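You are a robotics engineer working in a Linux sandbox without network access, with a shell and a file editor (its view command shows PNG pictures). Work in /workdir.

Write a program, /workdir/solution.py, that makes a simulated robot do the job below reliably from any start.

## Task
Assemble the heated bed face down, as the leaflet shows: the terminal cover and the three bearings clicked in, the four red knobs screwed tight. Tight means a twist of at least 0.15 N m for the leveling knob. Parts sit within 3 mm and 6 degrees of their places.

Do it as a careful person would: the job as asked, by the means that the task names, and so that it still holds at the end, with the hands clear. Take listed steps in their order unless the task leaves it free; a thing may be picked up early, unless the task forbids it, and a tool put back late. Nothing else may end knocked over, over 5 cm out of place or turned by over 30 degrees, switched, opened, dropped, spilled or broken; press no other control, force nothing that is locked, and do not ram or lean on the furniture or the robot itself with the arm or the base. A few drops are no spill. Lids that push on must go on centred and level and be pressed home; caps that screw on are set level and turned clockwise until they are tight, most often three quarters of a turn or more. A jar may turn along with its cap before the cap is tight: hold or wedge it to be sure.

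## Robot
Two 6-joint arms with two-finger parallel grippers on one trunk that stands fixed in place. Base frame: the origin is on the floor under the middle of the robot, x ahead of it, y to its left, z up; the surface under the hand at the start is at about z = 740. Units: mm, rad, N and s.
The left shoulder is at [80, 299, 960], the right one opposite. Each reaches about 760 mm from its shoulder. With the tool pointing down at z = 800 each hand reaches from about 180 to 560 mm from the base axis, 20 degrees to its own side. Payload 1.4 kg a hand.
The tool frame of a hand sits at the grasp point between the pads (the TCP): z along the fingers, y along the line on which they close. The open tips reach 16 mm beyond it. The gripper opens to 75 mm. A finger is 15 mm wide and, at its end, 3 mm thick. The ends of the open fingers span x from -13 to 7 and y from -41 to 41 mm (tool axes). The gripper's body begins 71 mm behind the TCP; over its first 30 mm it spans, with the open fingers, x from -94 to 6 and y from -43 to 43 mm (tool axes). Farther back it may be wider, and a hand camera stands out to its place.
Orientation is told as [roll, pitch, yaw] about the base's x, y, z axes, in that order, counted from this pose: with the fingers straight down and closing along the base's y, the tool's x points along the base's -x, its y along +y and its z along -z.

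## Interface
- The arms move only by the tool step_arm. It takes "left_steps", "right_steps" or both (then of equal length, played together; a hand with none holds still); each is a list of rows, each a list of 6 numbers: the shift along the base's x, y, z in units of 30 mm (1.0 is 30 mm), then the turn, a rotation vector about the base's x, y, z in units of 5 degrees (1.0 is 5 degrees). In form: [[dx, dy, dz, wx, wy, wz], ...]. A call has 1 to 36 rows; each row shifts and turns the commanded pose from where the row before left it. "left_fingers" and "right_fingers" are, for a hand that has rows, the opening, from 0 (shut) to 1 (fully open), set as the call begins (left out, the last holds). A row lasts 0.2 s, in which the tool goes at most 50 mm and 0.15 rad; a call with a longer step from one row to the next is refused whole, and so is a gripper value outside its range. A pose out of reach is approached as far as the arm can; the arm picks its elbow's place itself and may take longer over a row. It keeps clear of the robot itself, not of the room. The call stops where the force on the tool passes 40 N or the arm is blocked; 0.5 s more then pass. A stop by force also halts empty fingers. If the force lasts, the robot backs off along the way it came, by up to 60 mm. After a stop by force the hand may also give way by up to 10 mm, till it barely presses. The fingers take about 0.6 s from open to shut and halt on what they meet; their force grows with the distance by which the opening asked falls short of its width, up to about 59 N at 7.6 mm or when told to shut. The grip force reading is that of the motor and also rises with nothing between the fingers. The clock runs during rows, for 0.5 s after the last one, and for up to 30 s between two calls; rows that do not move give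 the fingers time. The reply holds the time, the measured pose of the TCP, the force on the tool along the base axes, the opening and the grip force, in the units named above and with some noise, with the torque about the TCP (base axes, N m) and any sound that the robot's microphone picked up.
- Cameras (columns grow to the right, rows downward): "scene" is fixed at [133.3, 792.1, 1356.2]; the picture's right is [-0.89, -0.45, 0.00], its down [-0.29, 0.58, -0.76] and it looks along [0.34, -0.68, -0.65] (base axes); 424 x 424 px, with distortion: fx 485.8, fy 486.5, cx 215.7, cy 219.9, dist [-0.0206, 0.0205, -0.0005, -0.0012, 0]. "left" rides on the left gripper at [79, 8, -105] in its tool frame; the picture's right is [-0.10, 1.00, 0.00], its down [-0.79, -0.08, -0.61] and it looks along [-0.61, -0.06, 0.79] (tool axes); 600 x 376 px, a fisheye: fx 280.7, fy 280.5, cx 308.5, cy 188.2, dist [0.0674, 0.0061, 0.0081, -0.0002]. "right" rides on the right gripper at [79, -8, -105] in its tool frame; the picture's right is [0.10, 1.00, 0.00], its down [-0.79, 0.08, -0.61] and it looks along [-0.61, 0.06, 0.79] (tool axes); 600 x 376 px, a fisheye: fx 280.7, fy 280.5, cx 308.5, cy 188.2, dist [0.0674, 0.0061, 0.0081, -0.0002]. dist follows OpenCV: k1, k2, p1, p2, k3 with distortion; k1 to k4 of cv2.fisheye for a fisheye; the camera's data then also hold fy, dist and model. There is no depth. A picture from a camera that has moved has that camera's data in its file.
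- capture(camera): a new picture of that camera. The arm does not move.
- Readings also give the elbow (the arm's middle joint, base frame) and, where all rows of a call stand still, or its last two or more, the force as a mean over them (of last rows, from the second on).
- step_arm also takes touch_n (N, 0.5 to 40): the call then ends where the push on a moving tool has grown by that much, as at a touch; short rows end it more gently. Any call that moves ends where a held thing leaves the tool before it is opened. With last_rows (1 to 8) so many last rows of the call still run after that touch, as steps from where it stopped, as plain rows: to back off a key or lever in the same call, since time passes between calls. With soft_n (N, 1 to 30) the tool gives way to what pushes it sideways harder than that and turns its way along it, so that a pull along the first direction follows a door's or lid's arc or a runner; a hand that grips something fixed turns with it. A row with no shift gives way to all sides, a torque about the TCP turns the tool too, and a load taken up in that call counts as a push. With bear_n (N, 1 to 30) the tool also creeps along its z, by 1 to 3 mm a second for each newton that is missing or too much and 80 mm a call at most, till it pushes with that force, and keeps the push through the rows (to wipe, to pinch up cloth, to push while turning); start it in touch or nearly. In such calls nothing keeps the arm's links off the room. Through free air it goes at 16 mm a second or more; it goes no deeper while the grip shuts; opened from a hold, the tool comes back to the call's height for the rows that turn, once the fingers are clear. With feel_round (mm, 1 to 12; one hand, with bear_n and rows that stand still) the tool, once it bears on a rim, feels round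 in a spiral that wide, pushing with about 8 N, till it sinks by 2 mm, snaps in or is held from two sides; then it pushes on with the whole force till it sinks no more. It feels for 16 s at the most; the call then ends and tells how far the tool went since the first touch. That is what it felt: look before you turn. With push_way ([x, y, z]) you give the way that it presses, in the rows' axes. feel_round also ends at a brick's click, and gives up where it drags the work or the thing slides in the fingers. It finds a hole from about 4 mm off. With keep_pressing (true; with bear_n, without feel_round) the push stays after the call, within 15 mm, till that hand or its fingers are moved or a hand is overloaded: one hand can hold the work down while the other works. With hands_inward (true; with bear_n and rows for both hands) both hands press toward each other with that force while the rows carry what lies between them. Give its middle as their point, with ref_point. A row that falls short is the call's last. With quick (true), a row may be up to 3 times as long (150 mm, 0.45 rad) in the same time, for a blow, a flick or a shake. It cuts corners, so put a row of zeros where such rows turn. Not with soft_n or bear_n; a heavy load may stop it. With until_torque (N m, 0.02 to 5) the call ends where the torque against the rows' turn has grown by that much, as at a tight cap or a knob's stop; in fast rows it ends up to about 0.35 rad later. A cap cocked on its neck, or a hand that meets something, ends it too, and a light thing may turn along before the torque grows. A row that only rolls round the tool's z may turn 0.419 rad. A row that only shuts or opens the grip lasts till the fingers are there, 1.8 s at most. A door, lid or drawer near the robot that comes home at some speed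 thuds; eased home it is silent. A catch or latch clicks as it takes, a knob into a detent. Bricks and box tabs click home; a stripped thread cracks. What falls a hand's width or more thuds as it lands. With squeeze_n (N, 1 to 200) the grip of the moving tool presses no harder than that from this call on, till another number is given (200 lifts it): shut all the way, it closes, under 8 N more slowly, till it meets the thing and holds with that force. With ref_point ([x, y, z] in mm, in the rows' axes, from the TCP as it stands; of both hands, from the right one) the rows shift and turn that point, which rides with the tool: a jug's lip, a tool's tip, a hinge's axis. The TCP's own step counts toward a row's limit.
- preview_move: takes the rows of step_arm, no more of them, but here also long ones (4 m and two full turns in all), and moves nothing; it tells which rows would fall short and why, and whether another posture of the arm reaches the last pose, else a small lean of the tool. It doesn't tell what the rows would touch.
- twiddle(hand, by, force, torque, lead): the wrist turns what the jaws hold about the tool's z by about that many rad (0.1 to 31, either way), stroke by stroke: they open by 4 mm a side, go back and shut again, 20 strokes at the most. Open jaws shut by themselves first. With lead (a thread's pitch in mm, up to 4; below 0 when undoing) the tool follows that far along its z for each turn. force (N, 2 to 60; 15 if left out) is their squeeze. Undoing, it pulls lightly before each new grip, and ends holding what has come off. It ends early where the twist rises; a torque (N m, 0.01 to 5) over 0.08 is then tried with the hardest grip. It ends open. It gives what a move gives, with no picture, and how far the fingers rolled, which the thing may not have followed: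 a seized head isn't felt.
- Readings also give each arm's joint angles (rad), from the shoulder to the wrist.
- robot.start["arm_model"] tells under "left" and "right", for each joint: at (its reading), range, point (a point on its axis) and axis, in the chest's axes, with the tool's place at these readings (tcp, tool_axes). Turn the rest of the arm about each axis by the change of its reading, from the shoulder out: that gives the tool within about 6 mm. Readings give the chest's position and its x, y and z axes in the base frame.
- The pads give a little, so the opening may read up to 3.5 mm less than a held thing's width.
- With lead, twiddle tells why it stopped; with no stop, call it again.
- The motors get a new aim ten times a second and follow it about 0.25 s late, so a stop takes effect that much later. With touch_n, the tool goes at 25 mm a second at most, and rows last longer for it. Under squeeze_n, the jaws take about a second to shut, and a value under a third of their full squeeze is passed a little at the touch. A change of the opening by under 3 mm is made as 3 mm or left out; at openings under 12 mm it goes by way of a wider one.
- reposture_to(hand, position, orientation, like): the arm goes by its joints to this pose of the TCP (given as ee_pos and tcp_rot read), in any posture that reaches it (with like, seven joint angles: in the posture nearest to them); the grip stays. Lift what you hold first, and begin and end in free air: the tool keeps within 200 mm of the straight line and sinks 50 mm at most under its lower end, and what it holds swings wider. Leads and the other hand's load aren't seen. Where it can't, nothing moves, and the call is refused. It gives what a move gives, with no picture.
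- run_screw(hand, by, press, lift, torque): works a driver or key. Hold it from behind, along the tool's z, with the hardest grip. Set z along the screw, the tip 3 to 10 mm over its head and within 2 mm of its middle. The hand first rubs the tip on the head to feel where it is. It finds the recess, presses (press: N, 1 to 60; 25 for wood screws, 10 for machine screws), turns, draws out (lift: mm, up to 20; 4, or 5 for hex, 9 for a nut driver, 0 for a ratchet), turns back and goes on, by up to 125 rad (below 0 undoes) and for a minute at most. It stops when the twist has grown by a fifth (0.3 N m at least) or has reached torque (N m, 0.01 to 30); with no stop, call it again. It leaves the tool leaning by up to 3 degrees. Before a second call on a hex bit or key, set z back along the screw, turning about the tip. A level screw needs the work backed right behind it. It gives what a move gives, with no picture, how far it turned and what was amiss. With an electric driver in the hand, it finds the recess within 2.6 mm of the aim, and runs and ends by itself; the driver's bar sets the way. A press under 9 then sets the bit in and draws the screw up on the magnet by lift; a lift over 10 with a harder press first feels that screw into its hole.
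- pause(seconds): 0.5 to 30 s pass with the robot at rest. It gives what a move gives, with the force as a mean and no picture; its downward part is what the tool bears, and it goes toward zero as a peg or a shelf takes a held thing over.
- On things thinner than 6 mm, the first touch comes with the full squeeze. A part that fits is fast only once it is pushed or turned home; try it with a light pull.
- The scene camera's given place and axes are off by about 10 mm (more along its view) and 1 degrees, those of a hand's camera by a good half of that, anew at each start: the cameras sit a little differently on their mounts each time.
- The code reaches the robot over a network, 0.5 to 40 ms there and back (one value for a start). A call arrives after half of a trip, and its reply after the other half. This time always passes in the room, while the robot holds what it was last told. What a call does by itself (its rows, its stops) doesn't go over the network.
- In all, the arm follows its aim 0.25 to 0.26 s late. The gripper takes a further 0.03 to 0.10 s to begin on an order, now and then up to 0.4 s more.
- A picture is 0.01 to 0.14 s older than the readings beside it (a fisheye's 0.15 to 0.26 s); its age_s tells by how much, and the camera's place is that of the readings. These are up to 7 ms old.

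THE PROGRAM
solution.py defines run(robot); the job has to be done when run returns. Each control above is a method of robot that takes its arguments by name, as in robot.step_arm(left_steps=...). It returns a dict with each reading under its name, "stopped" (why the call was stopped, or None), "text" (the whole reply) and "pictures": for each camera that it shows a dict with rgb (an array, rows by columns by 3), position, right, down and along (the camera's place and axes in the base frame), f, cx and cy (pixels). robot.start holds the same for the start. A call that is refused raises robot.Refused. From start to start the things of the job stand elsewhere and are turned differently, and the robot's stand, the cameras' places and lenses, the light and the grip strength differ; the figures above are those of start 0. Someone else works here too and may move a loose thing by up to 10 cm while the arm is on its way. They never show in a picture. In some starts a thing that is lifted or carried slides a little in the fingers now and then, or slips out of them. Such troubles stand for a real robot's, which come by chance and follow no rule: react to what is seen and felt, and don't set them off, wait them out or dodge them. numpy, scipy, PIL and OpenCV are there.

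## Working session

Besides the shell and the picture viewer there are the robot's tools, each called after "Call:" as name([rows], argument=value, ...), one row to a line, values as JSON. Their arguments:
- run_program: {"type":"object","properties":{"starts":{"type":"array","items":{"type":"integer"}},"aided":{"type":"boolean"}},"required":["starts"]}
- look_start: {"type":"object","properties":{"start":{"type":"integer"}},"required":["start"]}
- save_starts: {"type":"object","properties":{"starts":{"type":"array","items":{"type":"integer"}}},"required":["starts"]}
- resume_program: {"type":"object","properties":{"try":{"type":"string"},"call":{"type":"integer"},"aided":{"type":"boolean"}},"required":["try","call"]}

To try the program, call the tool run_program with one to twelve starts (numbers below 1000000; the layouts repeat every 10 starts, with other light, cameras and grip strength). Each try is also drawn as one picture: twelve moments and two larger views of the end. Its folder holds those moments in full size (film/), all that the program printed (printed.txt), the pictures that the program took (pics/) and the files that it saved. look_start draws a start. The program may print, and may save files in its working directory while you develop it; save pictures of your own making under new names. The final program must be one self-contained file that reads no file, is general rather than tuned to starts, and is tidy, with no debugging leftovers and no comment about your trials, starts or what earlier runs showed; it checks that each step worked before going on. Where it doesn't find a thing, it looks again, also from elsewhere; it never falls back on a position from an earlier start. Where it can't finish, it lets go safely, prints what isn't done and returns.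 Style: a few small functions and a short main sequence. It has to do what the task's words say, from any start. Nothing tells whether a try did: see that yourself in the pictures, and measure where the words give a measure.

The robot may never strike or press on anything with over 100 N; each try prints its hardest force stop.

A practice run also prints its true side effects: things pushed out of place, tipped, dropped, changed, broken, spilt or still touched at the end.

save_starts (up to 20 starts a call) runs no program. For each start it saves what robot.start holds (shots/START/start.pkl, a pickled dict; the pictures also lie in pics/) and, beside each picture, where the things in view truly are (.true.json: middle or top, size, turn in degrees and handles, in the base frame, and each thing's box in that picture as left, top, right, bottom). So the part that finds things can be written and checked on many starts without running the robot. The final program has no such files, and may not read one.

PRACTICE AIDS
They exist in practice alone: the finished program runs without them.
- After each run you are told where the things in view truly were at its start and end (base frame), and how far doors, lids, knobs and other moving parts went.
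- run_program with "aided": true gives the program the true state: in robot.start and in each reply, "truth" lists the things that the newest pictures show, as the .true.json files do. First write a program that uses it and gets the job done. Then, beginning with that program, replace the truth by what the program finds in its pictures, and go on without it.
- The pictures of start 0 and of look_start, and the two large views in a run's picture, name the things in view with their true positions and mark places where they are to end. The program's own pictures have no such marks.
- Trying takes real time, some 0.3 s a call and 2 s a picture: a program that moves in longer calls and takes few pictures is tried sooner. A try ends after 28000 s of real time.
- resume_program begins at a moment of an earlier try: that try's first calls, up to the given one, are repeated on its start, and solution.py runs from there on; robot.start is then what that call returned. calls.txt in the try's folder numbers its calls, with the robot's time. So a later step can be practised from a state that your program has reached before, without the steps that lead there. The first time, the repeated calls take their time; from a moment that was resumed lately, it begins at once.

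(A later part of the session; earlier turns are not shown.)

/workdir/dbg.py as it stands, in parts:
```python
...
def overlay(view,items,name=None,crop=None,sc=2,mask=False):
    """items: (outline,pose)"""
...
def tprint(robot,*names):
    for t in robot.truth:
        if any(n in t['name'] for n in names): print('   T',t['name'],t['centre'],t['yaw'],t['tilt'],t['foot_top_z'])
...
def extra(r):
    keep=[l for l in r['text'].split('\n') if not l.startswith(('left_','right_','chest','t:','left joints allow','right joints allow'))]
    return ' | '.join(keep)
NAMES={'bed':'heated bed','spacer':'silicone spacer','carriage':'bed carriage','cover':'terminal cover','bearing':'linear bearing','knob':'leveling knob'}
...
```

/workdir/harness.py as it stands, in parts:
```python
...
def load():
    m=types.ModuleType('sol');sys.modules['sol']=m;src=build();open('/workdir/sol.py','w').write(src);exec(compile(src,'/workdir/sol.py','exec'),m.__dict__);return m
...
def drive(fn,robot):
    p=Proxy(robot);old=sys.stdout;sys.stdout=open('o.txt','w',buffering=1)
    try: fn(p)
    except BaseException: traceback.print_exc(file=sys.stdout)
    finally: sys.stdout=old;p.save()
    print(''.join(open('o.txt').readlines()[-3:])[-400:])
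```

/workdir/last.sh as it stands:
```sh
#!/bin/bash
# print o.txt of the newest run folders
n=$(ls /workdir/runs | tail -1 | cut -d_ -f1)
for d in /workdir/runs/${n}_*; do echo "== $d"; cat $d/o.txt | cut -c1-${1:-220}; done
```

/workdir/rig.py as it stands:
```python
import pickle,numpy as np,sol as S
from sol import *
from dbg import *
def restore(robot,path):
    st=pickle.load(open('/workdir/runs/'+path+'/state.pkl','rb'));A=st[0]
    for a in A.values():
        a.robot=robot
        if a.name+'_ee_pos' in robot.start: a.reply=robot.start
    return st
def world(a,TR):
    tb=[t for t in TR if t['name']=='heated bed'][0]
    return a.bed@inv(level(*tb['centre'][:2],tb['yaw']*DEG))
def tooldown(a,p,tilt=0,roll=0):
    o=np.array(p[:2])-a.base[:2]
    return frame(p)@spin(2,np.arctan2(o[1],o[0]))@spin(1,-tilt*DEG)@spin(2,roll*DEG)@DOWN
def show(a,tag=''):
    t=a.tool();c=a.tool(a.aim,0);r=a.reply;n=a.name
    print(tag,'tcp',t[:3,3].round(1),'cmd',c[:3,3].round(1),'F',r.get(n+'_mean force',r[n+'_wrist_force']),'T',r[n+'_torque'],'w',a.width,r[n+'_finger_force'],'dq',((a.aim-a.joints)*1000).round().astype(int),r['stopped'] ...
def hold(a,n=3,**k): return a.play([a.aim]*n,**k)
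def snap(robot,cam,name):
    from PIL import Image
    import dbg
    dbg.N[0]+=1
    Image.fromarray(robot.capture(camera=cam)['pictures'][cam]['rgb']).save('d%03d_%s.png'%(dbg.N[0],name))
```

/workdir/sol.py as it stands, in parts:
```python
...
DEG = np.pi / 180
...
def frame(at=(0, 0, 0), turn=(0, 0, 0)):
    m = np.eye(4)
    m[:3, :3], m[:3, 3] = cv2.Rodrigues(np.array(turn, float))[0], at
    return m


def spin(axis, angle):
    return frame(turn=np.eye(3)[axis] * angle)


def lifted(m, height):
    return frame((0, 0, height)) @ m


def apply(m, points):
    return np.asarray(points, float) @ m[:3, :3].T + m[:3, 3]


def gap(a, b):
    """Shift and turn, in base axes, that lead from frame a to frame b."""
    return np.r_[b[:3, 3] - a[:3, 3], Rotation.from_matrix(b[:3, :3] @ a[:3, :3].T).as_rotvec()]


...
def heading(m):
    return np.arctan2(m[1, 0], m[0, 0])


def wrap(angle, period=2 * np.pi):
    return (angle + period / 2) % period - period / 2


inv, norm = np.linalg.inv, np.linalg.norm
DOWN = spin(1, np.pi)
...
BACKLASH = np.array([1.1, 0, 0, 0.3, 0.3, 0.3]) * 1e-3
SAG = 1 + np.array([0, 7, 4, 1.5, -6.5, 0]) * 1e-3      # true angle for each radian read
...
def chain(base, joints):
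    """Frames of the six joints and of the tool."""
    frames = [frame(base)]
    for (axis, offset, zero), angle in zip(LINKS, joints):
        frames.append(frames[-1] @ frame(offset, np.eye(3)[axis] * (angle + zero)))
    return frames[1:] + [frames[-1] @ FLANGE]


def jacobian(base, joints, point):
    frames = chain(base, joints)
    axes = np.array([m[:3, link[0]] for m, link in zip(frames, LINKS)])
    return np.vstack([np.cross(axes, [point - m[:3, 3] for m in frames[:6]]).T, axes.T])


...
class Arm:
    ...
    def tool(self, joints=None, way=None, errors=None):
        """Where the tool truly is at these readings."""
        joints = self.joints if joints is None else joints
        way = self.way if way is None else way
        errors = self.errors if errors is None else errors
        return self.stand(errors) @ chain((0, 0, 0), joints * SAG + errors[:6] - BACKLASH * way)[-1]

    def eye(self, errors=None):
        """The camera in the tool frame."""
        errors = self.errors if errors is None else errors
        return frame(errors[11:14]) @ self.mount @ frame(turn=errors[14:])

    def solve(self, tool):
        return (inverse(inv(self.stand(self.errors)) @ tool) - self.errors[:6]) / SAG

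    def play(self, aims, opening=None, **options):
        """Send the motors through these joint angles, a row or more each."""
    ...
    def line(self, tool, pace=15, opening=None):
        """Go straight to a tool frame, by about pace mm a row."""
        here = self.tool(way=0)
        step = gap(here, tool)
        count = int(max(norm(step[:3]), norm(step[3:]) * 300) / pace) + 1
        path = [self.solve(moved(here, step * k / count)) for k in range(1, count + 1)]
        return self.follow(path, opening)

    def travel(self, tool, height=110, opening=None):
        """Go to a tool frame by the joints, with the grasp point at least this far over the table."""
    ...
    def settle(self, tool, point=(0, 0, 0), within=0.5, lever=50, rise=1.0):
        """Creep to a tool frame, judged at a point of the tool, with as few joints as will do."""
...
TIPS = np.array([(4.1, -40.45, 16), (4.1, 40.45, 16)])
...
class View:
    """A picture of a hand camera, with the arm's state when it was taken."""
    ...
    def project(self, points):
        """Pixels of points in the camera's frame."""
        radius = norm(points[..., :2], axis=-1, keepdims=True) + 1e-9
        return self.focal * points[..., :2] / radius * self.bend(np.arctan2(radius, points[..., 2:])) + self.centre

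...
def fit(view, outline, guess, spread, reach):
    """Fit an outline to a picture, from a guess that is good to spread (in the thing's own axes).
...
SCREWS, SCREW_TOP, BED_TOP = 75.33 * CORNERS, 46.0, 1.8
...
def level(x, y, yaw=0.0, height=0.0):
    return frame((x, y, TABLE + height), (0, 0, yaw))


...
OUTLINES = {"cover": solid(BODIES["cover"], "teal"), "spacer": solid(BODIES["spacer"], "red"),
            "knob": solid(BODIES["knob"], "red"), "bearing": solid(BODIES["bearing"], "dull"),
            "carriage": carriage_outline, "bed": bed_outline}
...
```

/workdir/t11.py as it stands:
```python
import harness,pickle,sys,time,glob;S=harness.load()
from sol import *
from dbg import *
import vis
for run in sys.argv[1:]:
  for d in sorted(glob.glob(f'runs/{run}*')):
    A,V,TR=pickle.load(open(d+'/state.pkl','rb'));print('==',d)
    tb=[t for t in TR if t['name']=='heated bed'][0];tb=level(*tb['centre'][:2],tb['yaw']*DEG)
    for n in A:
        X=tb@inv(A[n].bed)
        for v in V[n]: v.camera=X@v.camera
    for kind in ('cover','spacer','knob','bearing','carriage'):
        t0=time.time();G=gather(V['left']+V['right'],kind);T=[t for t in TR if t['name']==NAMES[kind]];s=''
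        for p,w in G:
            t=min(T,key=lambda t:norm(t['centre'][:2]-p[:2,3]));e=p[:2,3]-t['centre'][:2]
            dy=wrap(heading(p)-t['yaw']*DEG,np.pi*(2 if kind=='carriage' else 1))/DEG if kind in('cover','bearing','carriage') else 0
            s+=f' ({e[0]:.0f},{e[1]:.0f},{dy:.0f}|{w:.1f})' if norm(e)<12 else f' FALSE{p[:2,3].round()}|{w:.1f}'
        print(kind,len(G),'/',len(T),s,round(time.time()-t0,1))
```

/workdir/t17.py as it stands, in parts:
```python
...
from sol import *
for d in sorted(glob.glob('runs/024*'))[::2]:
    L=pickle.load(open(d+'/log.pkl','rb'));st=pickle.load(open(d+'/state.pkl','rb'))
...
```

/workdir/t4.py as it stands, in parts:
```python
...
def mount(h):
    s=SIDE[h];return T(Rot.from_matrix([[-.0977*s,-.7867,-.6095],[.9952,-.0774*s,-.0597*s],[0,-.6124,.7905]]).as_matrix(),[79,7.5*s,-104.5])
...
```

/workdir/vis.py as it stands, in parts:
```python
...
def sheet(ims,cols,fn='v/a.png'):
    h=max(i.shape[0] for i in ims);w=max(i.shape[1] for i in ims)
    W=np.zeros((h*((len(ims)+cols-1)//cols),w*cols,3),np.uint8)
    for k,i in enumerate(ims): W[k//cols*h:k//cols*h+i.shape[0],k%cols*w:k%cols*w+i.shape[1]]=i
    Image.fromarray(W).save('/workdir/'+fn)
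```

```bash
cd /workdir && ./last.sh 330; sed -i 's/        X=tb@inv(A\[n\].bed)/        X=tb@inv(A[n].bed)/' t11.py; python t11.py 025; tail -qn1 runs/025*/calls.txt
```

```text
== /workdir/runs/025_start0
left [(array([479.,  82., 755.]), -89, np.float64(0.77)), (array([454., 101., 731.]), -89, np.float64(0.87))]
[479.286 108.649 740.   ] -89.03250926263028 [-0.   0.3 -0.3 -0.5  0.9 -0.2 -0.   0.  -0.8  0.2  0.4 -0.1  1.2 -1.5  0.2  0.6 -0.1]
right [(array([488.,  94., 739.]), -95, np.float64(0.83)), (array([474.,  80., 740.]), -95, np.float64(0.8)), (array([482.,  62., 732.]), -94, np.float64(0.7))]
[479.286 108.649 740.   ] -89.03250926263028 [-0.1  0.9 -0.9 -1.   1.1  1.7 -0.   0.1 -0.1 -0.3  0.5  0.2 -0.5  0.8 -0.5  0.3 -1.1]
== /workdir/runs/025_start3
left [(array([568., -41., 726.]), -84, np.float64(0.72)), (array([585., -41., 735.]), -84, np.float64(0.77)), (array([587., -53., 743.]), -84, np.float64(0.77))]
[564.052 -43.59  740.   ] -82.88738280036077 [-0.1  0.6 -0.5  0.5 -0.4  0.2  0.   0.  -0.9  1.1  0.7  3.3  0.1 -2.8 -1.4  1.5 -0.9]
right [(array([560., -42., 733.]), -80, np.float64(0.72)), (array([581., -42., 746.]), -81, np.float64(0.78)), (array([588., -30., 756.]), -81, np.float64(0.87))]
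[564.052 -43.59  740.   ] -82.88738280036077 [-1.   0.6 -0.2  0.8  0.6 -0.7 -0.1 -0.5 -1.  -0.2 -1.2  0.7  0.1  0.2 -0.3  1.  -0.1]
== /workdir/runs/025_start7
left [(array([440.,  -7., 740.]), -180, np.float64(0.9)), (array([439.,   2., 732.]), -179, np.float64(0.75))]
[456.559  -8.87  740.   ] 178.63820403350687 [ 0.   0.5 -0.7 -0.8  0.6 -0.8  0.   0.  -0.6 -0.2  0.7  0.7 -1.4 -1.1 -0.1  0.8 -0.1]
right [(array([429., -24., 732.]), -179, np.float64(0.8))]
[456.559  -8.87  740.   ] 178.63820403350687 [-0.2  0.5  0.4 -0.1  1.  -0.6  1.8 -0.2 -0.5 -0.6 -1.4 -0.8  0.7 -0.4 -1.   0.2  0.2]
== runs/025_start0
cover 1 / 1  (1,0,2|3.8) 0.3
spacer 4 / 4  (1,0,0|7.0) (2,2,0|6.1) (-2,0,0|2.8) (-1,-0,0|2.4) 0.4
knob 4 / 4  (1,-7,0|7.4) (3,1,0|5.5) (-1,1,0|3.9) (-3,0,0|2.6) 0.3
bearing 6 / 3  FALSE[ 505. -294.]|0.9 FALSE[ 485. -162.]|0.8 FALSE[ 496. -151.]|0.6 FALSE[449.  18.]|0.5 (6,-3,-5|0.4) (-5,9,-6|0.3) 0.8
carriage 1 / 1  (-2,1,0|5.6) 1.4
== runs/025_start3
cover 1 / 1  (-2,0,-0|3.5) 0.2
spacer 4 / 4  (2,-3,0|9.4) (1,-3,0|9.3) (-2,5,0|8.6) (1,-3,0|5.6) 0.4
knob 4 / 4  (3,-1,0|3.4) (5,-2,0|2.9) (6,-1,0|2.6) (1,-1,0|2.1) 0.2
bearing 6 / 3  FALSE[ 530. -196.]|3.0 (-2,7,0|2.9) (-9,4,4|1.2) FALSE[ 495. -313.]|0.8 FALSE[340. 273.]|0.4 (-4,3,8|0.4) 1.0
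carriage 1 / 1  (2,-3,-0|4.9) 0.9
== runs/025_start7
cover 1 / 1  (-1,-2,2|3.2) 0.3
spacer 4 / 4  (-1,-1,0|5.1) (-1,-1,0|4.7) (1,-1,0|4.6) (-1,-0,0|3.8) 0.3
knob 4 / 4  (4,1,0|4.3) (-1,-0,0|4.3) (-2,-0,0|2.9) (-2,-2,0|2.3) 0.2
bearing 5 / 3  (2,-1,2|1.4) FALSE[ 386. -252.]|0.9 FALSE[ 391. -377.]|0.9 FALSE[ 507. -248.]|0.8 FALSE[ 396. -241.]|0.7 1.0
carriage 1 / 1  (-0,-1,-1|4.6) 1.0
84 140.3 s step_arm
84 139.4 s step_arm
84 144.8 s step_arm
```

```bash
cd /workdir
cat > p5_hands.py <<'E'
# ---------------------------------------------------------------- handling

PAD = np.array([-0.5, 0, 9])          # the point of the tool that is set on a thing's middle
STIFFNESS = np.array([80, 80, 80, 10, 10, 10]) * 1e3       # N mm for a radian


def hand(point, yaw, tilt):
    """The tool with its pads at the point, the fingers pointing tilt from the vertical toward yaw."""
    return frame(point) @ spin(2, yaw) @ spin(1, -tilt) @ DOWN @ frame(-PAD)
E
cat >> rig.py <<'E'
def tposes(robot,kind,X):
    out=[]
    for t in robot.truth:
        if t['name']==NAMES[kind]: out.append(X@frame((t['centre'][0],t['centre'][1],t['foot_top_z'][0]),(0,0,t['yaw']*DEG)))
    return out
def fmt(g): return (g*np.repeat([1,57.3],3)).round(1)
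GH={'cover':9,'spacer':10,'knob':8,'bearing':7.5,'carriage':14}
WID={'cover':22,'spacer':16,'knob':35,'bearing':15,'carriage':14}
def dpick(a,kind,pose,yaw,tilt,squeeze=4,vis=True):
    robot=a.robot
    g=lambda p:hand(apply(p,(0,0,GH[kind])),yaw+wrap(heading(p)-heading(pose)),tilt)
    a.travel(lifted(g(pose),35),opening=WID[kind]+22)
    v=View(a);p=pose
    if vis:
        p,s=fit(v,OUTLINES[kind],pose,(6,6,.7,.003,.003,.1 if kind in('cover','bearing','carriage') else 1e-4),8);print(kind,'hover',fmt(gap(pose,p)),round(s,2))
    overlay(v,[(OUTLINES[kind],p)],'hover',mask=True,sc=1)
    a.line(g(p),8);m=a.settle(g(p),PAD,1.0);show(a,'at %.1f'%m)
    hold(a,5,opening=WID[kind]-squeeze);show(a,'shut')
    v=View(a);q=p
    if vis:
        q,s=fit(v,OUTLINES[kind],p,(3,3,.7,.003,.003,.1 if kind in('cover','bearing','carriage') else 1e-4),5);print('held',fmt(gap(p,q)),round(s,2))
        q2,s=fit(v,OUTLINES[kind],q,(3,3,5,.003,.003,.1 if kind in('cover','bearing','carriage') else 1e-4),3);print('free z',fmt(gap(q,q2)),round(s,2))
    overlay(v,[(OUTLINES[kind],q)],'held',crop=(240,100,380,240),sc=4,mask=True)
    held=inv(v.tool)@q
    print('pad in part',apply(inv(held),PAD).round(1))
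    a.line(lifted(a.tool(),25),8)
    return held
def dhover(a,kind,held,bed,place,height,outline=bed_outline):
    a.travel(lifted(bed@place,height)@inv(held))
    v=View(a);b,s=fit(v,outline,bed,(6,6,2,.01,.01,.05),10);print('bed',fmt(gap(bed,b)),round(s,2))
    q=v.tool@held
    if kind!='bearing':
        q,s=fit(v,OUTLINES[kind],q,(1,1,1,.01,.01,.02),3);print('in hand',fmt(gap(v.tool@held,q)),round(s,2))
    overlay(v,[(OUTLINES[kind],q),(outline,b)],'over',sc=2,mask=True)
    return b,inv(v.tool)@q
def where(a,held,goal,tag=''):
    r=a.reply;n=a.name
    print(tag,fmt(gap(goal,a.tool()@held)),'F',r.get(n+'_mean force',r[n+'_wrist_force']),'w',a.width,'dq',((a.aim-a.joints)*1000).round().astype(int),r['stopped'] or '',extra(r)[:200])
def push(a,goal,force,point,rows=3):
    q=a.solve(goal);J=jacobian(a.base,q,apply(chain(a.base,q)[-1],point))
    return a.play([q+J[:3].T@np.array([0,0,-force])/STIFFNESS]*rows)
E
cat > solution.py <<'E'
import sys
sys.path.insert(0,'/workdir')
import harness,pickle,time
S=harness.load()
from sol import *
from dbg import *
from rig import *
def main(robot):
    A,V,TR=restore(robot,'025_start0');a=A['left'];X=world(a,TR);bed=a.bed
    pose=X@level(523,428,69*DEG)
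    # cover: long side along tool x (closing over 22) or across (32)
    yaw=heading(pose)-np.pi/2;WID['cover']=32
    held=dpick(a,'cover',pose,yaw,15*DEG,6)
    place=frame((0,75,BED_TOP),(0,0,np.pi))
    bed,held=dhover(a,'cover',held,bed,place,25)
    goal=bed@place;T=goal@inv(held);pt=held[:3,3]
    a.line(lifted(T,13),6);m=a.settle(lifted(T,12.5),pt,0.5,rise=.5);where(a,held,goal,'above %.1f'%m)
    for h in (9,6,3,0):
        a.line(lifted(T,h),4);where(a,held,goal,h)
    for f in (5,10,15,20,25,30):
        push(a,T,f,pt);where(a,held,goal,'F%d'%f)
    snap(robot,'left','pushed');tprint(robot,'cover','heated')
    a.play([a.solve(T)]*2);hold(a,4,opening=45);a.line(lifted(T,60));snap(robot,'left','done');tprint(robot,'cover','heated')
    # spacers
    for (x,y),k in zip([(471,228),(310,474),(309,434),(638,140)],(0,1,2,3)):
        pose=X@level(x,y);s=apply(bed,(*SCREWS[k],BED_TOP));az=lambda p:np.arctan2(p[1]-300,p[0]-60)
        r=max(norm(pose[:2,3]-(60,300)),norm(s[:2]-(60,300)));tilt=np.clip((r-480)/4.2,10,45)*DEG
        print('--- spacer',k,r,tilt/DEG)
        held=dpick(a,'spacer',pose,az(pose[:3,3]),tilt,3)
        place=frame((*SCREWS[k],BED_TOP),(0,0,az(s)-az(pose[:3,3])+heading(pose)-heading(bed)))
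        bed,held=dhover(a,'spacer',held,bed,place,60)
        goal=bed@place;T=goal@inv(held);pt=held[:3,3]
        a.line(lifted(T,47),6);m=a.settle(lifted(T,46.2),pt,0.5,rise=.5);where(a,held,goal,'above %.1f'%m)
        for h in (42,38,30,15,1):
            a.line(lifted(T,h),4);where(a,held,goal,h)
        hold(a,4,opening=30);a.line(lifted(T,70));snap(robot,'left','done');tprint(robot,'spacer','heated')
    a.travel(frame((230,a.side*420,950))@DOWN)
    for b in A.values(): b.bed0=b.bed
    pickle.dump((A,V,TR,bed),open('state.pkl','wb'))
def run(robot): harness.drive(main,robot)
E
```

```text
(no output)
```

Call:
resume_program(try="025_start0", call=84, aided=true)

```text
start 0: the program ran to its end; ended at 385 s after 161 calls; force stops 0; side effects: none; picture: runs/026_start0/film.png
truly, at the start (base frame, mm): heated bed middle [470.0, 100.0, 763.0], turned -90.0 degrees; silicone spacer middle [638.0, 140.0, 749.0], turned -167.0 degrees; silicone spacer middle [310.0, 474.0, 749.0], turned 56.0 degrees; silicone spacer middle [471.0, 228.0, 749.0], turned -121.0 degrees; silicone spacer middle [309.0, 434.0, 749.0], turned 115.0 degrees; bed carriage middle [441.0, -232.0, 752.0], turned -83.0 degrees; terminal cover middle [523.0, 428.0, 747.0], turned 69.0 degrees; linear bearing middle [402.0, 329.0, 747.0], turned -77.0 degrees; linear bearing middle [315.0, 232.0, 747.0], turned -21.0 degrees; linear bearing middle [602.0, 303.0, 747.0], turned -72.0 degrees; leveling knob middle [331.0, 20.0, 746.0], turned 42.0 degrees; leveling knob middle [534.0, -90.0, 746.0], turned 155.0 degrees; leveling knob middle [459.0, -67.0, 746.0], turned 168.0 degrees; leveling knob middle [296.0, -202.0, 746.0], turned -168.0 degrees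; bearing rest middle [505.0, 310.0, 748.0], turned -90.0 degrees
truly, at the end (base frame, mm): heated bed middle [469.0, 101.0, 763.0], turned -90.0 degrees; silicone spacer middle [393.0, -5.0, 747.0], turned 57.0 degrees; silicone spacer middle [545.0, 176.0, 753.0], turned 8.0 degrees; silicone spacer middle [552.0, 21.0, 753.0], turned -141.0 degrees; silicone spacer middle [394.0, 177.0, 753.0], turned 72.0 degrees; bed carriage middle [441.0, -232.0, 752.0], turned -83.0 degrees; terminal cover middle [550.0, 100.0, 755.0], turned 90.0 degrees; linear bearing middle [402.0, 329.0, 747.0], turned -77.0 degrees; linear bearing middle [315.0, 232.0, 747.0], turned -21.0 degrees; linear bearing middle [602.0, 303.0, 747.0], turned -72.0 degrees; leveling knob middle [331.0, 20.0, 746.0], turned 42.0 degrees; leveling knob middle [534.0, -90.0, 746.0], turned 155.0 degrees; leveling knob middle [459.0, -67.0, 746.0], turned 168.0 degrees; leveling knob middle [296.0, -202.0, 746.0], turned -168.0 degrees; bearing rest middle [505.0, 310.0, 748.0], turned -90.0 degrees
   T silicone spacer [545.0, 176.0, 753.0] 8.0 0 [744.0, 762.0]
   T silicone spacer [552.0, 21.0, 753.0] -141.0 0 [744.0, 762.0]
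   T silicone spacer [394.0, 177.0, 753.0] 72.0 0 [744.0, 762.0]
```

```bash
cd /workdir && ./last.sh 230 | grep -v "T silicone.*749"
```

```text
== /workdir/runs/026_start0
cover hover [ 0.2  0.3 -1.6  0.   0.   0.8] 0.72
at 1.0 tcp [524.5 438.9 756.9] cmd [524.4 438.4 756.7] F [-2.6, -0.4, 0.2] T [-0.01, -0.01, -0.01] w 54.0 0.2 dq [ 0  0  0  1  0 -1] None 
shut tcp [524.6 438.9 757. ] cmd [524.4 438.4 756.7] F [-3.23, -0.89, 0.05] T [-0.01, -0.03, -0.05] w 31.3 35.0 dq [ 0  0  1  1  0 -1] None 
held [ 1.  -0.  -1.1  0.   0.  -0.2] 0.85
free z [ 2.  -0.9 -2.2  0.   0.  -0. ] 0.97
pad in part [-0.1  0.7 11.1]
bed [ 1.   1.5  0.1 -0.  -0.1  0.3] 0.87
in hand [-0.1  0.1 -0.5 -0.1  0.1  0.6] 0.71
above 0.9 [-0.4  0.1 14.1  0.  -0.   0. ] F [3.9, -2.5, 0.2] w 31.3 dq [ 0  1 -2  0  0  0]  
9 [ 3.2 -1.5 12.1 -0.1 -0.6 -0. ] F [-8.6, 2.9, 0.0] w 31.3 dq [ 0 -1 10 -2 -1  0]  
6 [ 2.2 -0.6  8.9 -0.2 -0.4  0. ] F [-11.2, 3.4, 0.1] w 31.3 dq [-2  1  5  0  0  0]  
3 [ 2.7 -1.   8.1 -0.1 -0.5  0. ] F [-3.4, 0.5, 0.7] w 31.3 dq [-1  3  7 -3 -1  0]  
0 [ 3.  -0.8  7.8 -0.2 -0.6  0. ] F [2.4, -1.5, 4.7] w 31.3 dq [-1  7  8 -7 -2  0]  
F5 [ 2.6 -0.5  6.9 -0.1 -0.5 -0. ] F [-1.02, 0.34, 7.13] w 31.3 dq [-1 39 28 -1  2  0]  
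F10 [ 1.8 -0.3  6.   0.1 -0.4 -0.1] F [-4.59, 1.38, 11.7] w 31.3 dq [ 0 70 42  7  3  0]  
F15 [ 1.4  0.2  5.2  0.2 -0.3 -0.1] F [-5.67, 1.8, 16.34] w 31.3 dq [  0 100  59  15   5   0]  
F20 [ 1.1  1.2  4.2  0.3 -0.1  0. ] F [-0.7, -0.51, 21.44] w 31.3 dq [ -2 129  77  21   7  -1]  
F25 [-0.7  1.8  1.3  0.6  0.2 -0. ] F [-2.35, 0.99, 25.88] w 31.3 dq [  0 157  88  31   9  -2]  
F30 [ 4.9 -1.2  5.9 -0.1 -1.2 -0. ] F [6.5, -2.9, 2.0] w 31.3 dq [ 1  3 -1  1  0 -1]  stops so far: 1
   T heated bed [470.0, 100.0, 763.0] -90.0 0 [740.0, 786.0]
   T terminal cover [550.0, 100.0, 759.0] 90.0 7 [751.0, 767.0]
   T heated bed [470.0, 100.0, 763.0] -90.0 0 [740.0, 786.0]
   T terminal cover [551.0, 100.0, 755.0] 90.0 28 [744.0, 767.0]
--- spacer 0 562.7934138151647 19.712717575039225
spacer hover [-1.5  0.6 -0.6 -0.  -0.  -0. ] 0.86
at 1.0 tcp [473.  237.6 756.7] cmd [473.2 237.8 756.8] F [-2.4, -0.2, 0.2] T [0.05, 0.01, 0.01] w 38.4 0.0 dq [ 0  0  0 -1  1 -1] None stops so far: 1
shut tcp [473.3 237.7 756.8] cmd [473.2 237.8 756.8] F [-0.84, 0.29, 0.02] T [0.01, 0.05, -0.01] w 14.6 13.0 dq [ 0  0  0  0  0 -1] None stops so far: 1
held [ 0.1  0.3 -0.4  0.   0.   0. ] 0.59
free z [ 2.6 -0.7 -2.4  0.   0.  -0. ] 0.95
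pad in part [ 0.  -0.3  9.5]
bed [ 0.9 -1.5 -1.2 -0.  -0.2 -0. ] 0.85
in hand [ 0.4 -0.1 -0.5  0.   0.   0. ] 0.65
above 2.2 [ 1.1 -1.1 49.2 -0.1 -0.1  0. ] F [6.0, -3.2, 0.7] w 14.6 dq [ 1  4  3  0 -1  1]  stops so far: 1
42 [ 0.5  0.  44.2 -0.2 -0.3  0.1] F [10.1, -5.2, 2.7] w 14.6 dq [  0   8 -11   7  -1  -1]  stops so far: 1
38 [ 5.  -2.3 45.2 -0.7 -1.3  0.1] F [3.4, -1.7, 0.2] w 14.6 dq [ 0  9 -1 10 -1 -1]  stops so far: 1
30 [ 4.4 -1.3 43.3 -0.7 -1.1  0.1] F [-1.4, 0.3, 4.2] w 14.6 dq [-2 14  7 -4  1  0]  stops so far: 1
15 [ 6.1 -2.9 40.8 -0.9 -1.6  0. ] F [-5.2, 2.8, 6.4] w 14.6 dq [ -1  23  22 -23   1   0]  stops so far: 1
1 [ 9.1 -4.1 -1.3 -0.8 -1.5  0.1] F [5.0, -3.8, 2.3] w 14.6 dq [  0 -16  23  15  -1   0]  stops so far: 1
   T heated bed [470.0, 100.0, 763.0] -90.0 0 [740.0, 786.0]
   T silicone spacer [555.0, 19.0, 755.0] -139.0 24 [743.0, 768.0]
--- spacer 1 507.99370052622646 10.0
spacer hover [-2.3 -0.8 -0.6  0.  -0.  -0. ] 1.0
at 1.0 tcp [309.3 477.9 757.4] cmd [308.9 478.2 757.3] F [-1.5, 0.1, 0.1] T [-0.02, 0.0, 0.0] w 37.6 0.0 dq [0 0 0 0 2 0] None stops so far: 1
shut tcp [309.3 478.  757.4] cmd [308.9 478.2 757.3] F [-0.34, -0.66, 0.0] T [-0.03, 0.02, 0.01] w 14.6 11.6 dq [0 0 0 0 2 0] None stops so far: 1
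held [ 0.1  0.4 -0.2  0.  -0.   0. ] 0.55
free z [ 2.7  1.2 -3.7  0.  -0.   0. ] 0.95
pad in part [ 0.2 -0.4  9.5]
bed [-2.2  1.9 -0.7  0.3  0.3  0.1] 0.87
in hand [ 0.2  0.  -0.4 -0.  -0.   0. ] 0.52
above 0.8 [-0.2  0.1 44.8 -0.2  0.1  0. ] F [-2.1, 0.0, -0.6] w 14.6 dq [ 0  1 -2  0  1  0]  stops so far: 1
42 [-0.7  0.5 41.  -0.2  0.1  0. ] F [-3.8, 0.9, 0.0] w 14.6 dq [-1  3 -6  4  3  1]  stops so far: 1
38 [-0.7  0.5 38.3 -0.2  0.2  0. ] F [-4.4, 0.9, 0.3] w 14.6 dq [-1  0  1 -2  3  1]  stops so far: 1
30 [ 0.4  0.7 29.5 -0.1 -0.   0.1] F [-2.0, -0.5, -0.1] w 14.6 dq [-1  0 -1  2  1  1]  stops so far: 1
15 [ 0.   0.8 14.8 -0.1  0.1  0.1] F [4.5, -2.3, 0.5] w 14.6 dq [-2 -1  1 -1  1  1]  stops so far: 1
1 [-0.4  0.7  2.6 -0.1 -0.1  0. ] F [-6.9, 1.3, 0.7] w 14.6 dq [-1  6 -8  4  1  1]  stops so far: 1
   T heated bed [470.0, 100.0, 763.0] -90.0 0 [740.0, 786.0]
   T silicone spacer [545.0, 176.0, 753.0] 8.0 0 [744.0, 762.0]
   T silicone spacer [555.0, 19.0, 755.0] -139.0 22 [743.0, 767.0]
--- spacer 2 361.1701132329762 10.0
spacer hover [-1.6 -1.4 -0.6  0.  -0.   0. ] 0.89
at 0.4 tcp [308.9 437.3 758.2] cmd [309.  437.4 758.3] F [-0.5, -0.3, -1.7] T [0.02, -0.01, 0.01] w 37.4 0.1 dq [ 0  0  0  0 -1  0] None stops so far: 1
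shut tcp [309.  437.4 758.3] cmd [309.  437.4 758.3] F [-0.15, 0.01, -0.17] T [-0.01, -0.04, -0.01] w 15.2 15.5 dq [ 0  0  0  0 -1  0] None stops so far: 1
held [-0.2  0.3 -0.3  0.  -0.   0. ] 0.57
free z [ 2.6  0.9 -3.4  0.  -0.   0. ] 0.95
pad in part [-0.1 -0.4 10.4]
bed [ 0.4 -0.4  1.8 -0.2 -0.  -0.2] 0.94
in hand [ 0.1 -0.1 -0.7 -0.  -0.   0. ] 0.96
above 0.5 [ 0.1  0.1 46.8 -0.4 -0.2 -0.1] F [-2.4, 0.3, -0.2] w 15.2 dq [ 0 -1  2 -2  0  0]  stops so far: 1
42 [ 0.3 -0.1 41.9 -0.2  0.  -0.1] F [-0.9, -0.3, 0.3] w 15.2 dq [-1  0  0  1  3  2]  stops so far: 1
38 [ 0.4  0.2 41.7 -0.2 -0.   0.1] F [-2.6, -0.5, 1.7] w 15.2 dq [-2  6  3 -7  2  0]  stops so far: 1
30 [ 0.3  0.  41.2 -0.2  0.   0. ] F [-3.2, -0.3, 5.0] w 15.2 dq [ -1  17  10 -28   2   1]  stops so far: 1
15 [ 0.7  0.3 12.  -0.   0.3  0.1] F [-4.4, 0.3, 0.3] w 15.1 dq [-2 -8  4  2  1  0]  stops so far: 1
1 [ 1.   0.8 -0.5 -0.1 -0.1  0.1] F [0.3, -0.5, 0.7] w 15.1 dq [-3 -3  0  5  1  1]  stops so far: 1
   T heated bed [470.0, 100.0, 763.0] -90.0 0 [740.0, 786.0]
   T silicone spacer [545.0, 176.0, 753.0] 8.0 0 [744.0, 762.0]
   T silicone spacer [553.0, 21.0, 753.0] -141.0 0 [744.0, 762.0]
   T silicone spacer [394.0, 176.0, 753.0] 72.0 0 [744.0, 762.0]
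--- spacer 3 605.0965547992969 29.784893999832594
spacer hover [-5.4  0.9 -0.2 -0.   0.  -0. ] 0.3
at 1.1 tcp [637.4 153.7 757.5] cmd [637.1 154.1 757.5] F [2.5, -1.6, 0.4] T [-0.04, -0.01, -0.01] w 38.1 0.1 dq [ 0  1 -2  4  0  0] None stops so far: 1
shut tcp [637.2 153.8 757.4] cmd [637.1 154.1 757.5] F [2.76, -0.89, 1.54] T [0.02, 0.05, 0.0] w 14.8 10.2 dq [ 0  1 -3  4  0  0] None stops so far: 1
held [ 2.6  0.5 -0.1  0.   0.  -0. ] 0.52
free z [ 3.5 -1.3 -2.3  0.   0.  -0. ] 0.91
pad in part [-1.8 -0.4 10.2]
bed [ 0.1  0.2  0.3 -0.1  0.  -0.1] 0.82
in hand [ 0.1 -0.1 -0.   0.   0.   0. ] 0.52
above 0.3 [-0.1 -0.1 45.8 -0.2 -0.   0.2] F [0.3, -0.4, 1.2] w 14.8 dq [ 0  0  0 -1  1 -2]  stops so far: 1
42 [-0.3  0.2 43.8 -0.1  0.1  0.1] F [-3.0, 1.3, 1.4] w 14.8 dq [ 0  3  1 -4  2 -2]  stops so far: 1
38 [ 0.9 -1.5 42.7 -0.3 -0.2  0. ] F [-1.9, 2.8, 2.9] w 14.6 dq [ 2  7  4 -6  0 -1]  stops so far: 1
30 [ 3.6 -3.5 40.4 -0.8 -0.9 -0.1] F [0.0, 0.8, 5.8] w 14.6 dq [ 1 15  6 -6  2  0]  stops so far: 1
15 [10.5 -7.3 16.7 -1.4 -1.9  0.1] F [1.3, -1.1, 0.6] w 14.6 dq [ 0 -9  8 34 -1  0]  stops so far: 1
1 [10.2 -6.5  3.8 -1.4 -2.   0.1] F [2.9, -2.4, -0.2] w 14.6 dq [-2 -5  5 34 -1  0]  stops so far: 1
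   T heated bed [469.0, 101.0, 763.0] -90.0 0 [740.0, 786.0]
   T silicone spacer [393.0, -5.0, 747.0] 57.0 90 [737.0, 758.0]
   T silicone spacer [545.0, 176.0, 753.0] 8.0 0 [744.0, 762.0]
   T silicone spacer [552.0, 21.0, 753.0] -141.0 0 [744.0, 762.0]
   T silicone spacer [394.0, 177.0, 753.0] 72.0 0 [744.0, 762.0]
```

```bash
cd /workdir && python - <<'E'
import numpy as np,cv2,glob
from PIL import Image
import vis
fs=sorted(glob.glob('runs/026_start0/d*_held.png'))[:3]
ims=[np.array(Image.open(f))[::1,::1][40:520,40:520] for f in fs]
for f in sorted(glob.glob('runs/026_start0/d*_over.png'))[:4:1][1:]:
    ims.append(np.array(Image.open(f))[160:640,380:860])
vis.sheet(ims,3)
E
```

```text
(no output)
```

View /workdir/v/a.png

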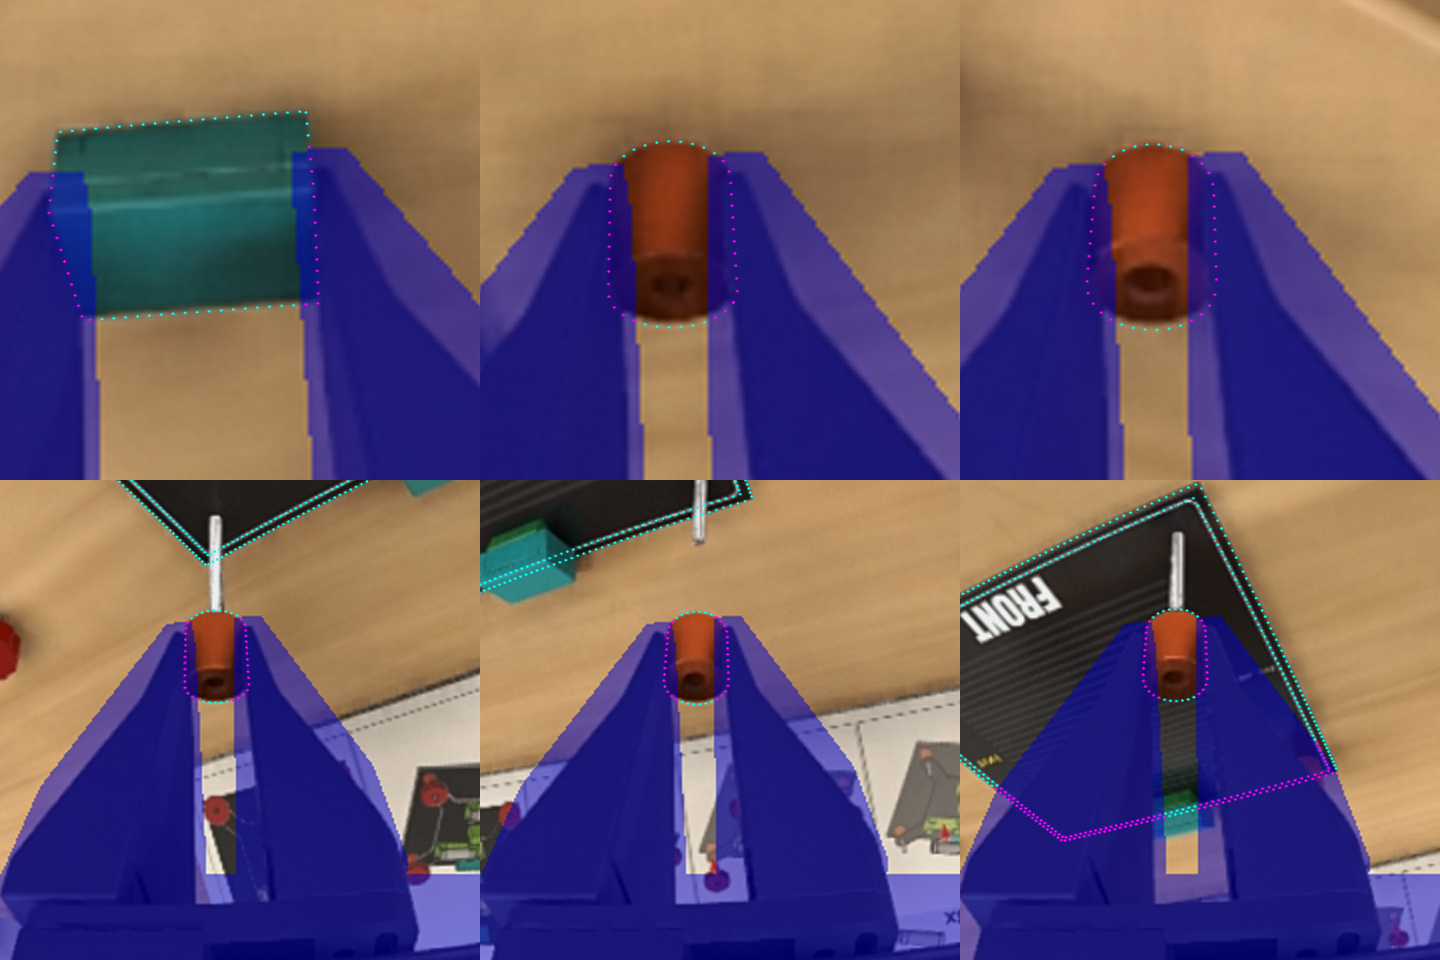

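```bash
cd /workdir && cat > t19.py <<'E'
import harness,pickle,glob,sys;S=harness.load()
from sol import *
SP=np.r_[0.02, 0.02, 0.02, 0.05, 0.05, 0.05, 10, 10, 4, 4, 4, 4, 0.008, 0.008, 0.008]
for d in sorted(glob.glob('runs/024*')):
    st=pickle.load(open(d+'/state.pkl','rb'))
    def res(x):
        out=[x[:30],x[30:33]/30,x[33:36]/.5]
        for k,(n,(a,D,tips,v0)) in enumerate(st.items()):
            e=x[15*k:15*k+15]*SP;eye=frame(e[9:12])@a.mount@frame(turn=e[12:])
            for (kind,q,way,seen,g,s) in D:
                tool=frame(a.base+e[6:9],(x[36]/1000,x[37]/1000,0))@chain((0,0,0),q*SAG+e[:6]-BACKLASH*way)[-1]
                G=frame((x[30],x[31],0),(0,0,x[32]/100))@g
                G=G@frame((x[33],x[34],0),(0,0,x[35]/100)) if kind!='bed' else lifted(G,x[38])
                out.append(gap(G,tool@eye@seen)/np.repeat([0.6,0.0025],3))
            out.append((v0.project(apply(inv(eye),TIPS))-tips).ravel()/.4)
        return np.concatenate(out)
    x=least_squares(res,np.zeros(39),loss='soft_l1',f_scale=2,xtol=1e-4).x
    print(d,x[36:].round(2),x[[8,23]]*4)
E
python t19.py; python - <<'E'
import numpy as np,cv2,glob
from PIL import Image
import vis
ims=[]
for f in sorted(glob.glob('runs/021_start0/d*touch.png'))[1:3]:
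    pass
fs=sorted(glob.glob('runs/021_start0/pics/*left.png'))
print(len(fs))
for f in fs[-7:-4]:
    ims.append(cv2.resize(np.array(Image.open(f).convert('RGB'))[:200,150:600],None,fx=3,fy=3,interpolation=cv2.INTER_CUBIC))
vis.sheet(ims[1:],1)
E
```

```text
runs/024_start0 [ -4.69 -14.23   1.72] [-1.959 -0.036]
runs/024_start14 [  2.65 -14.62   1.99] [-3.049 -0.323]
runs/024_start21 [  3.31 -14.31   2.04] [-1.103 -5.721]
runs/024_start5 [ -0.86 -14.15   1.63] [-0.62   1.144]
7
```

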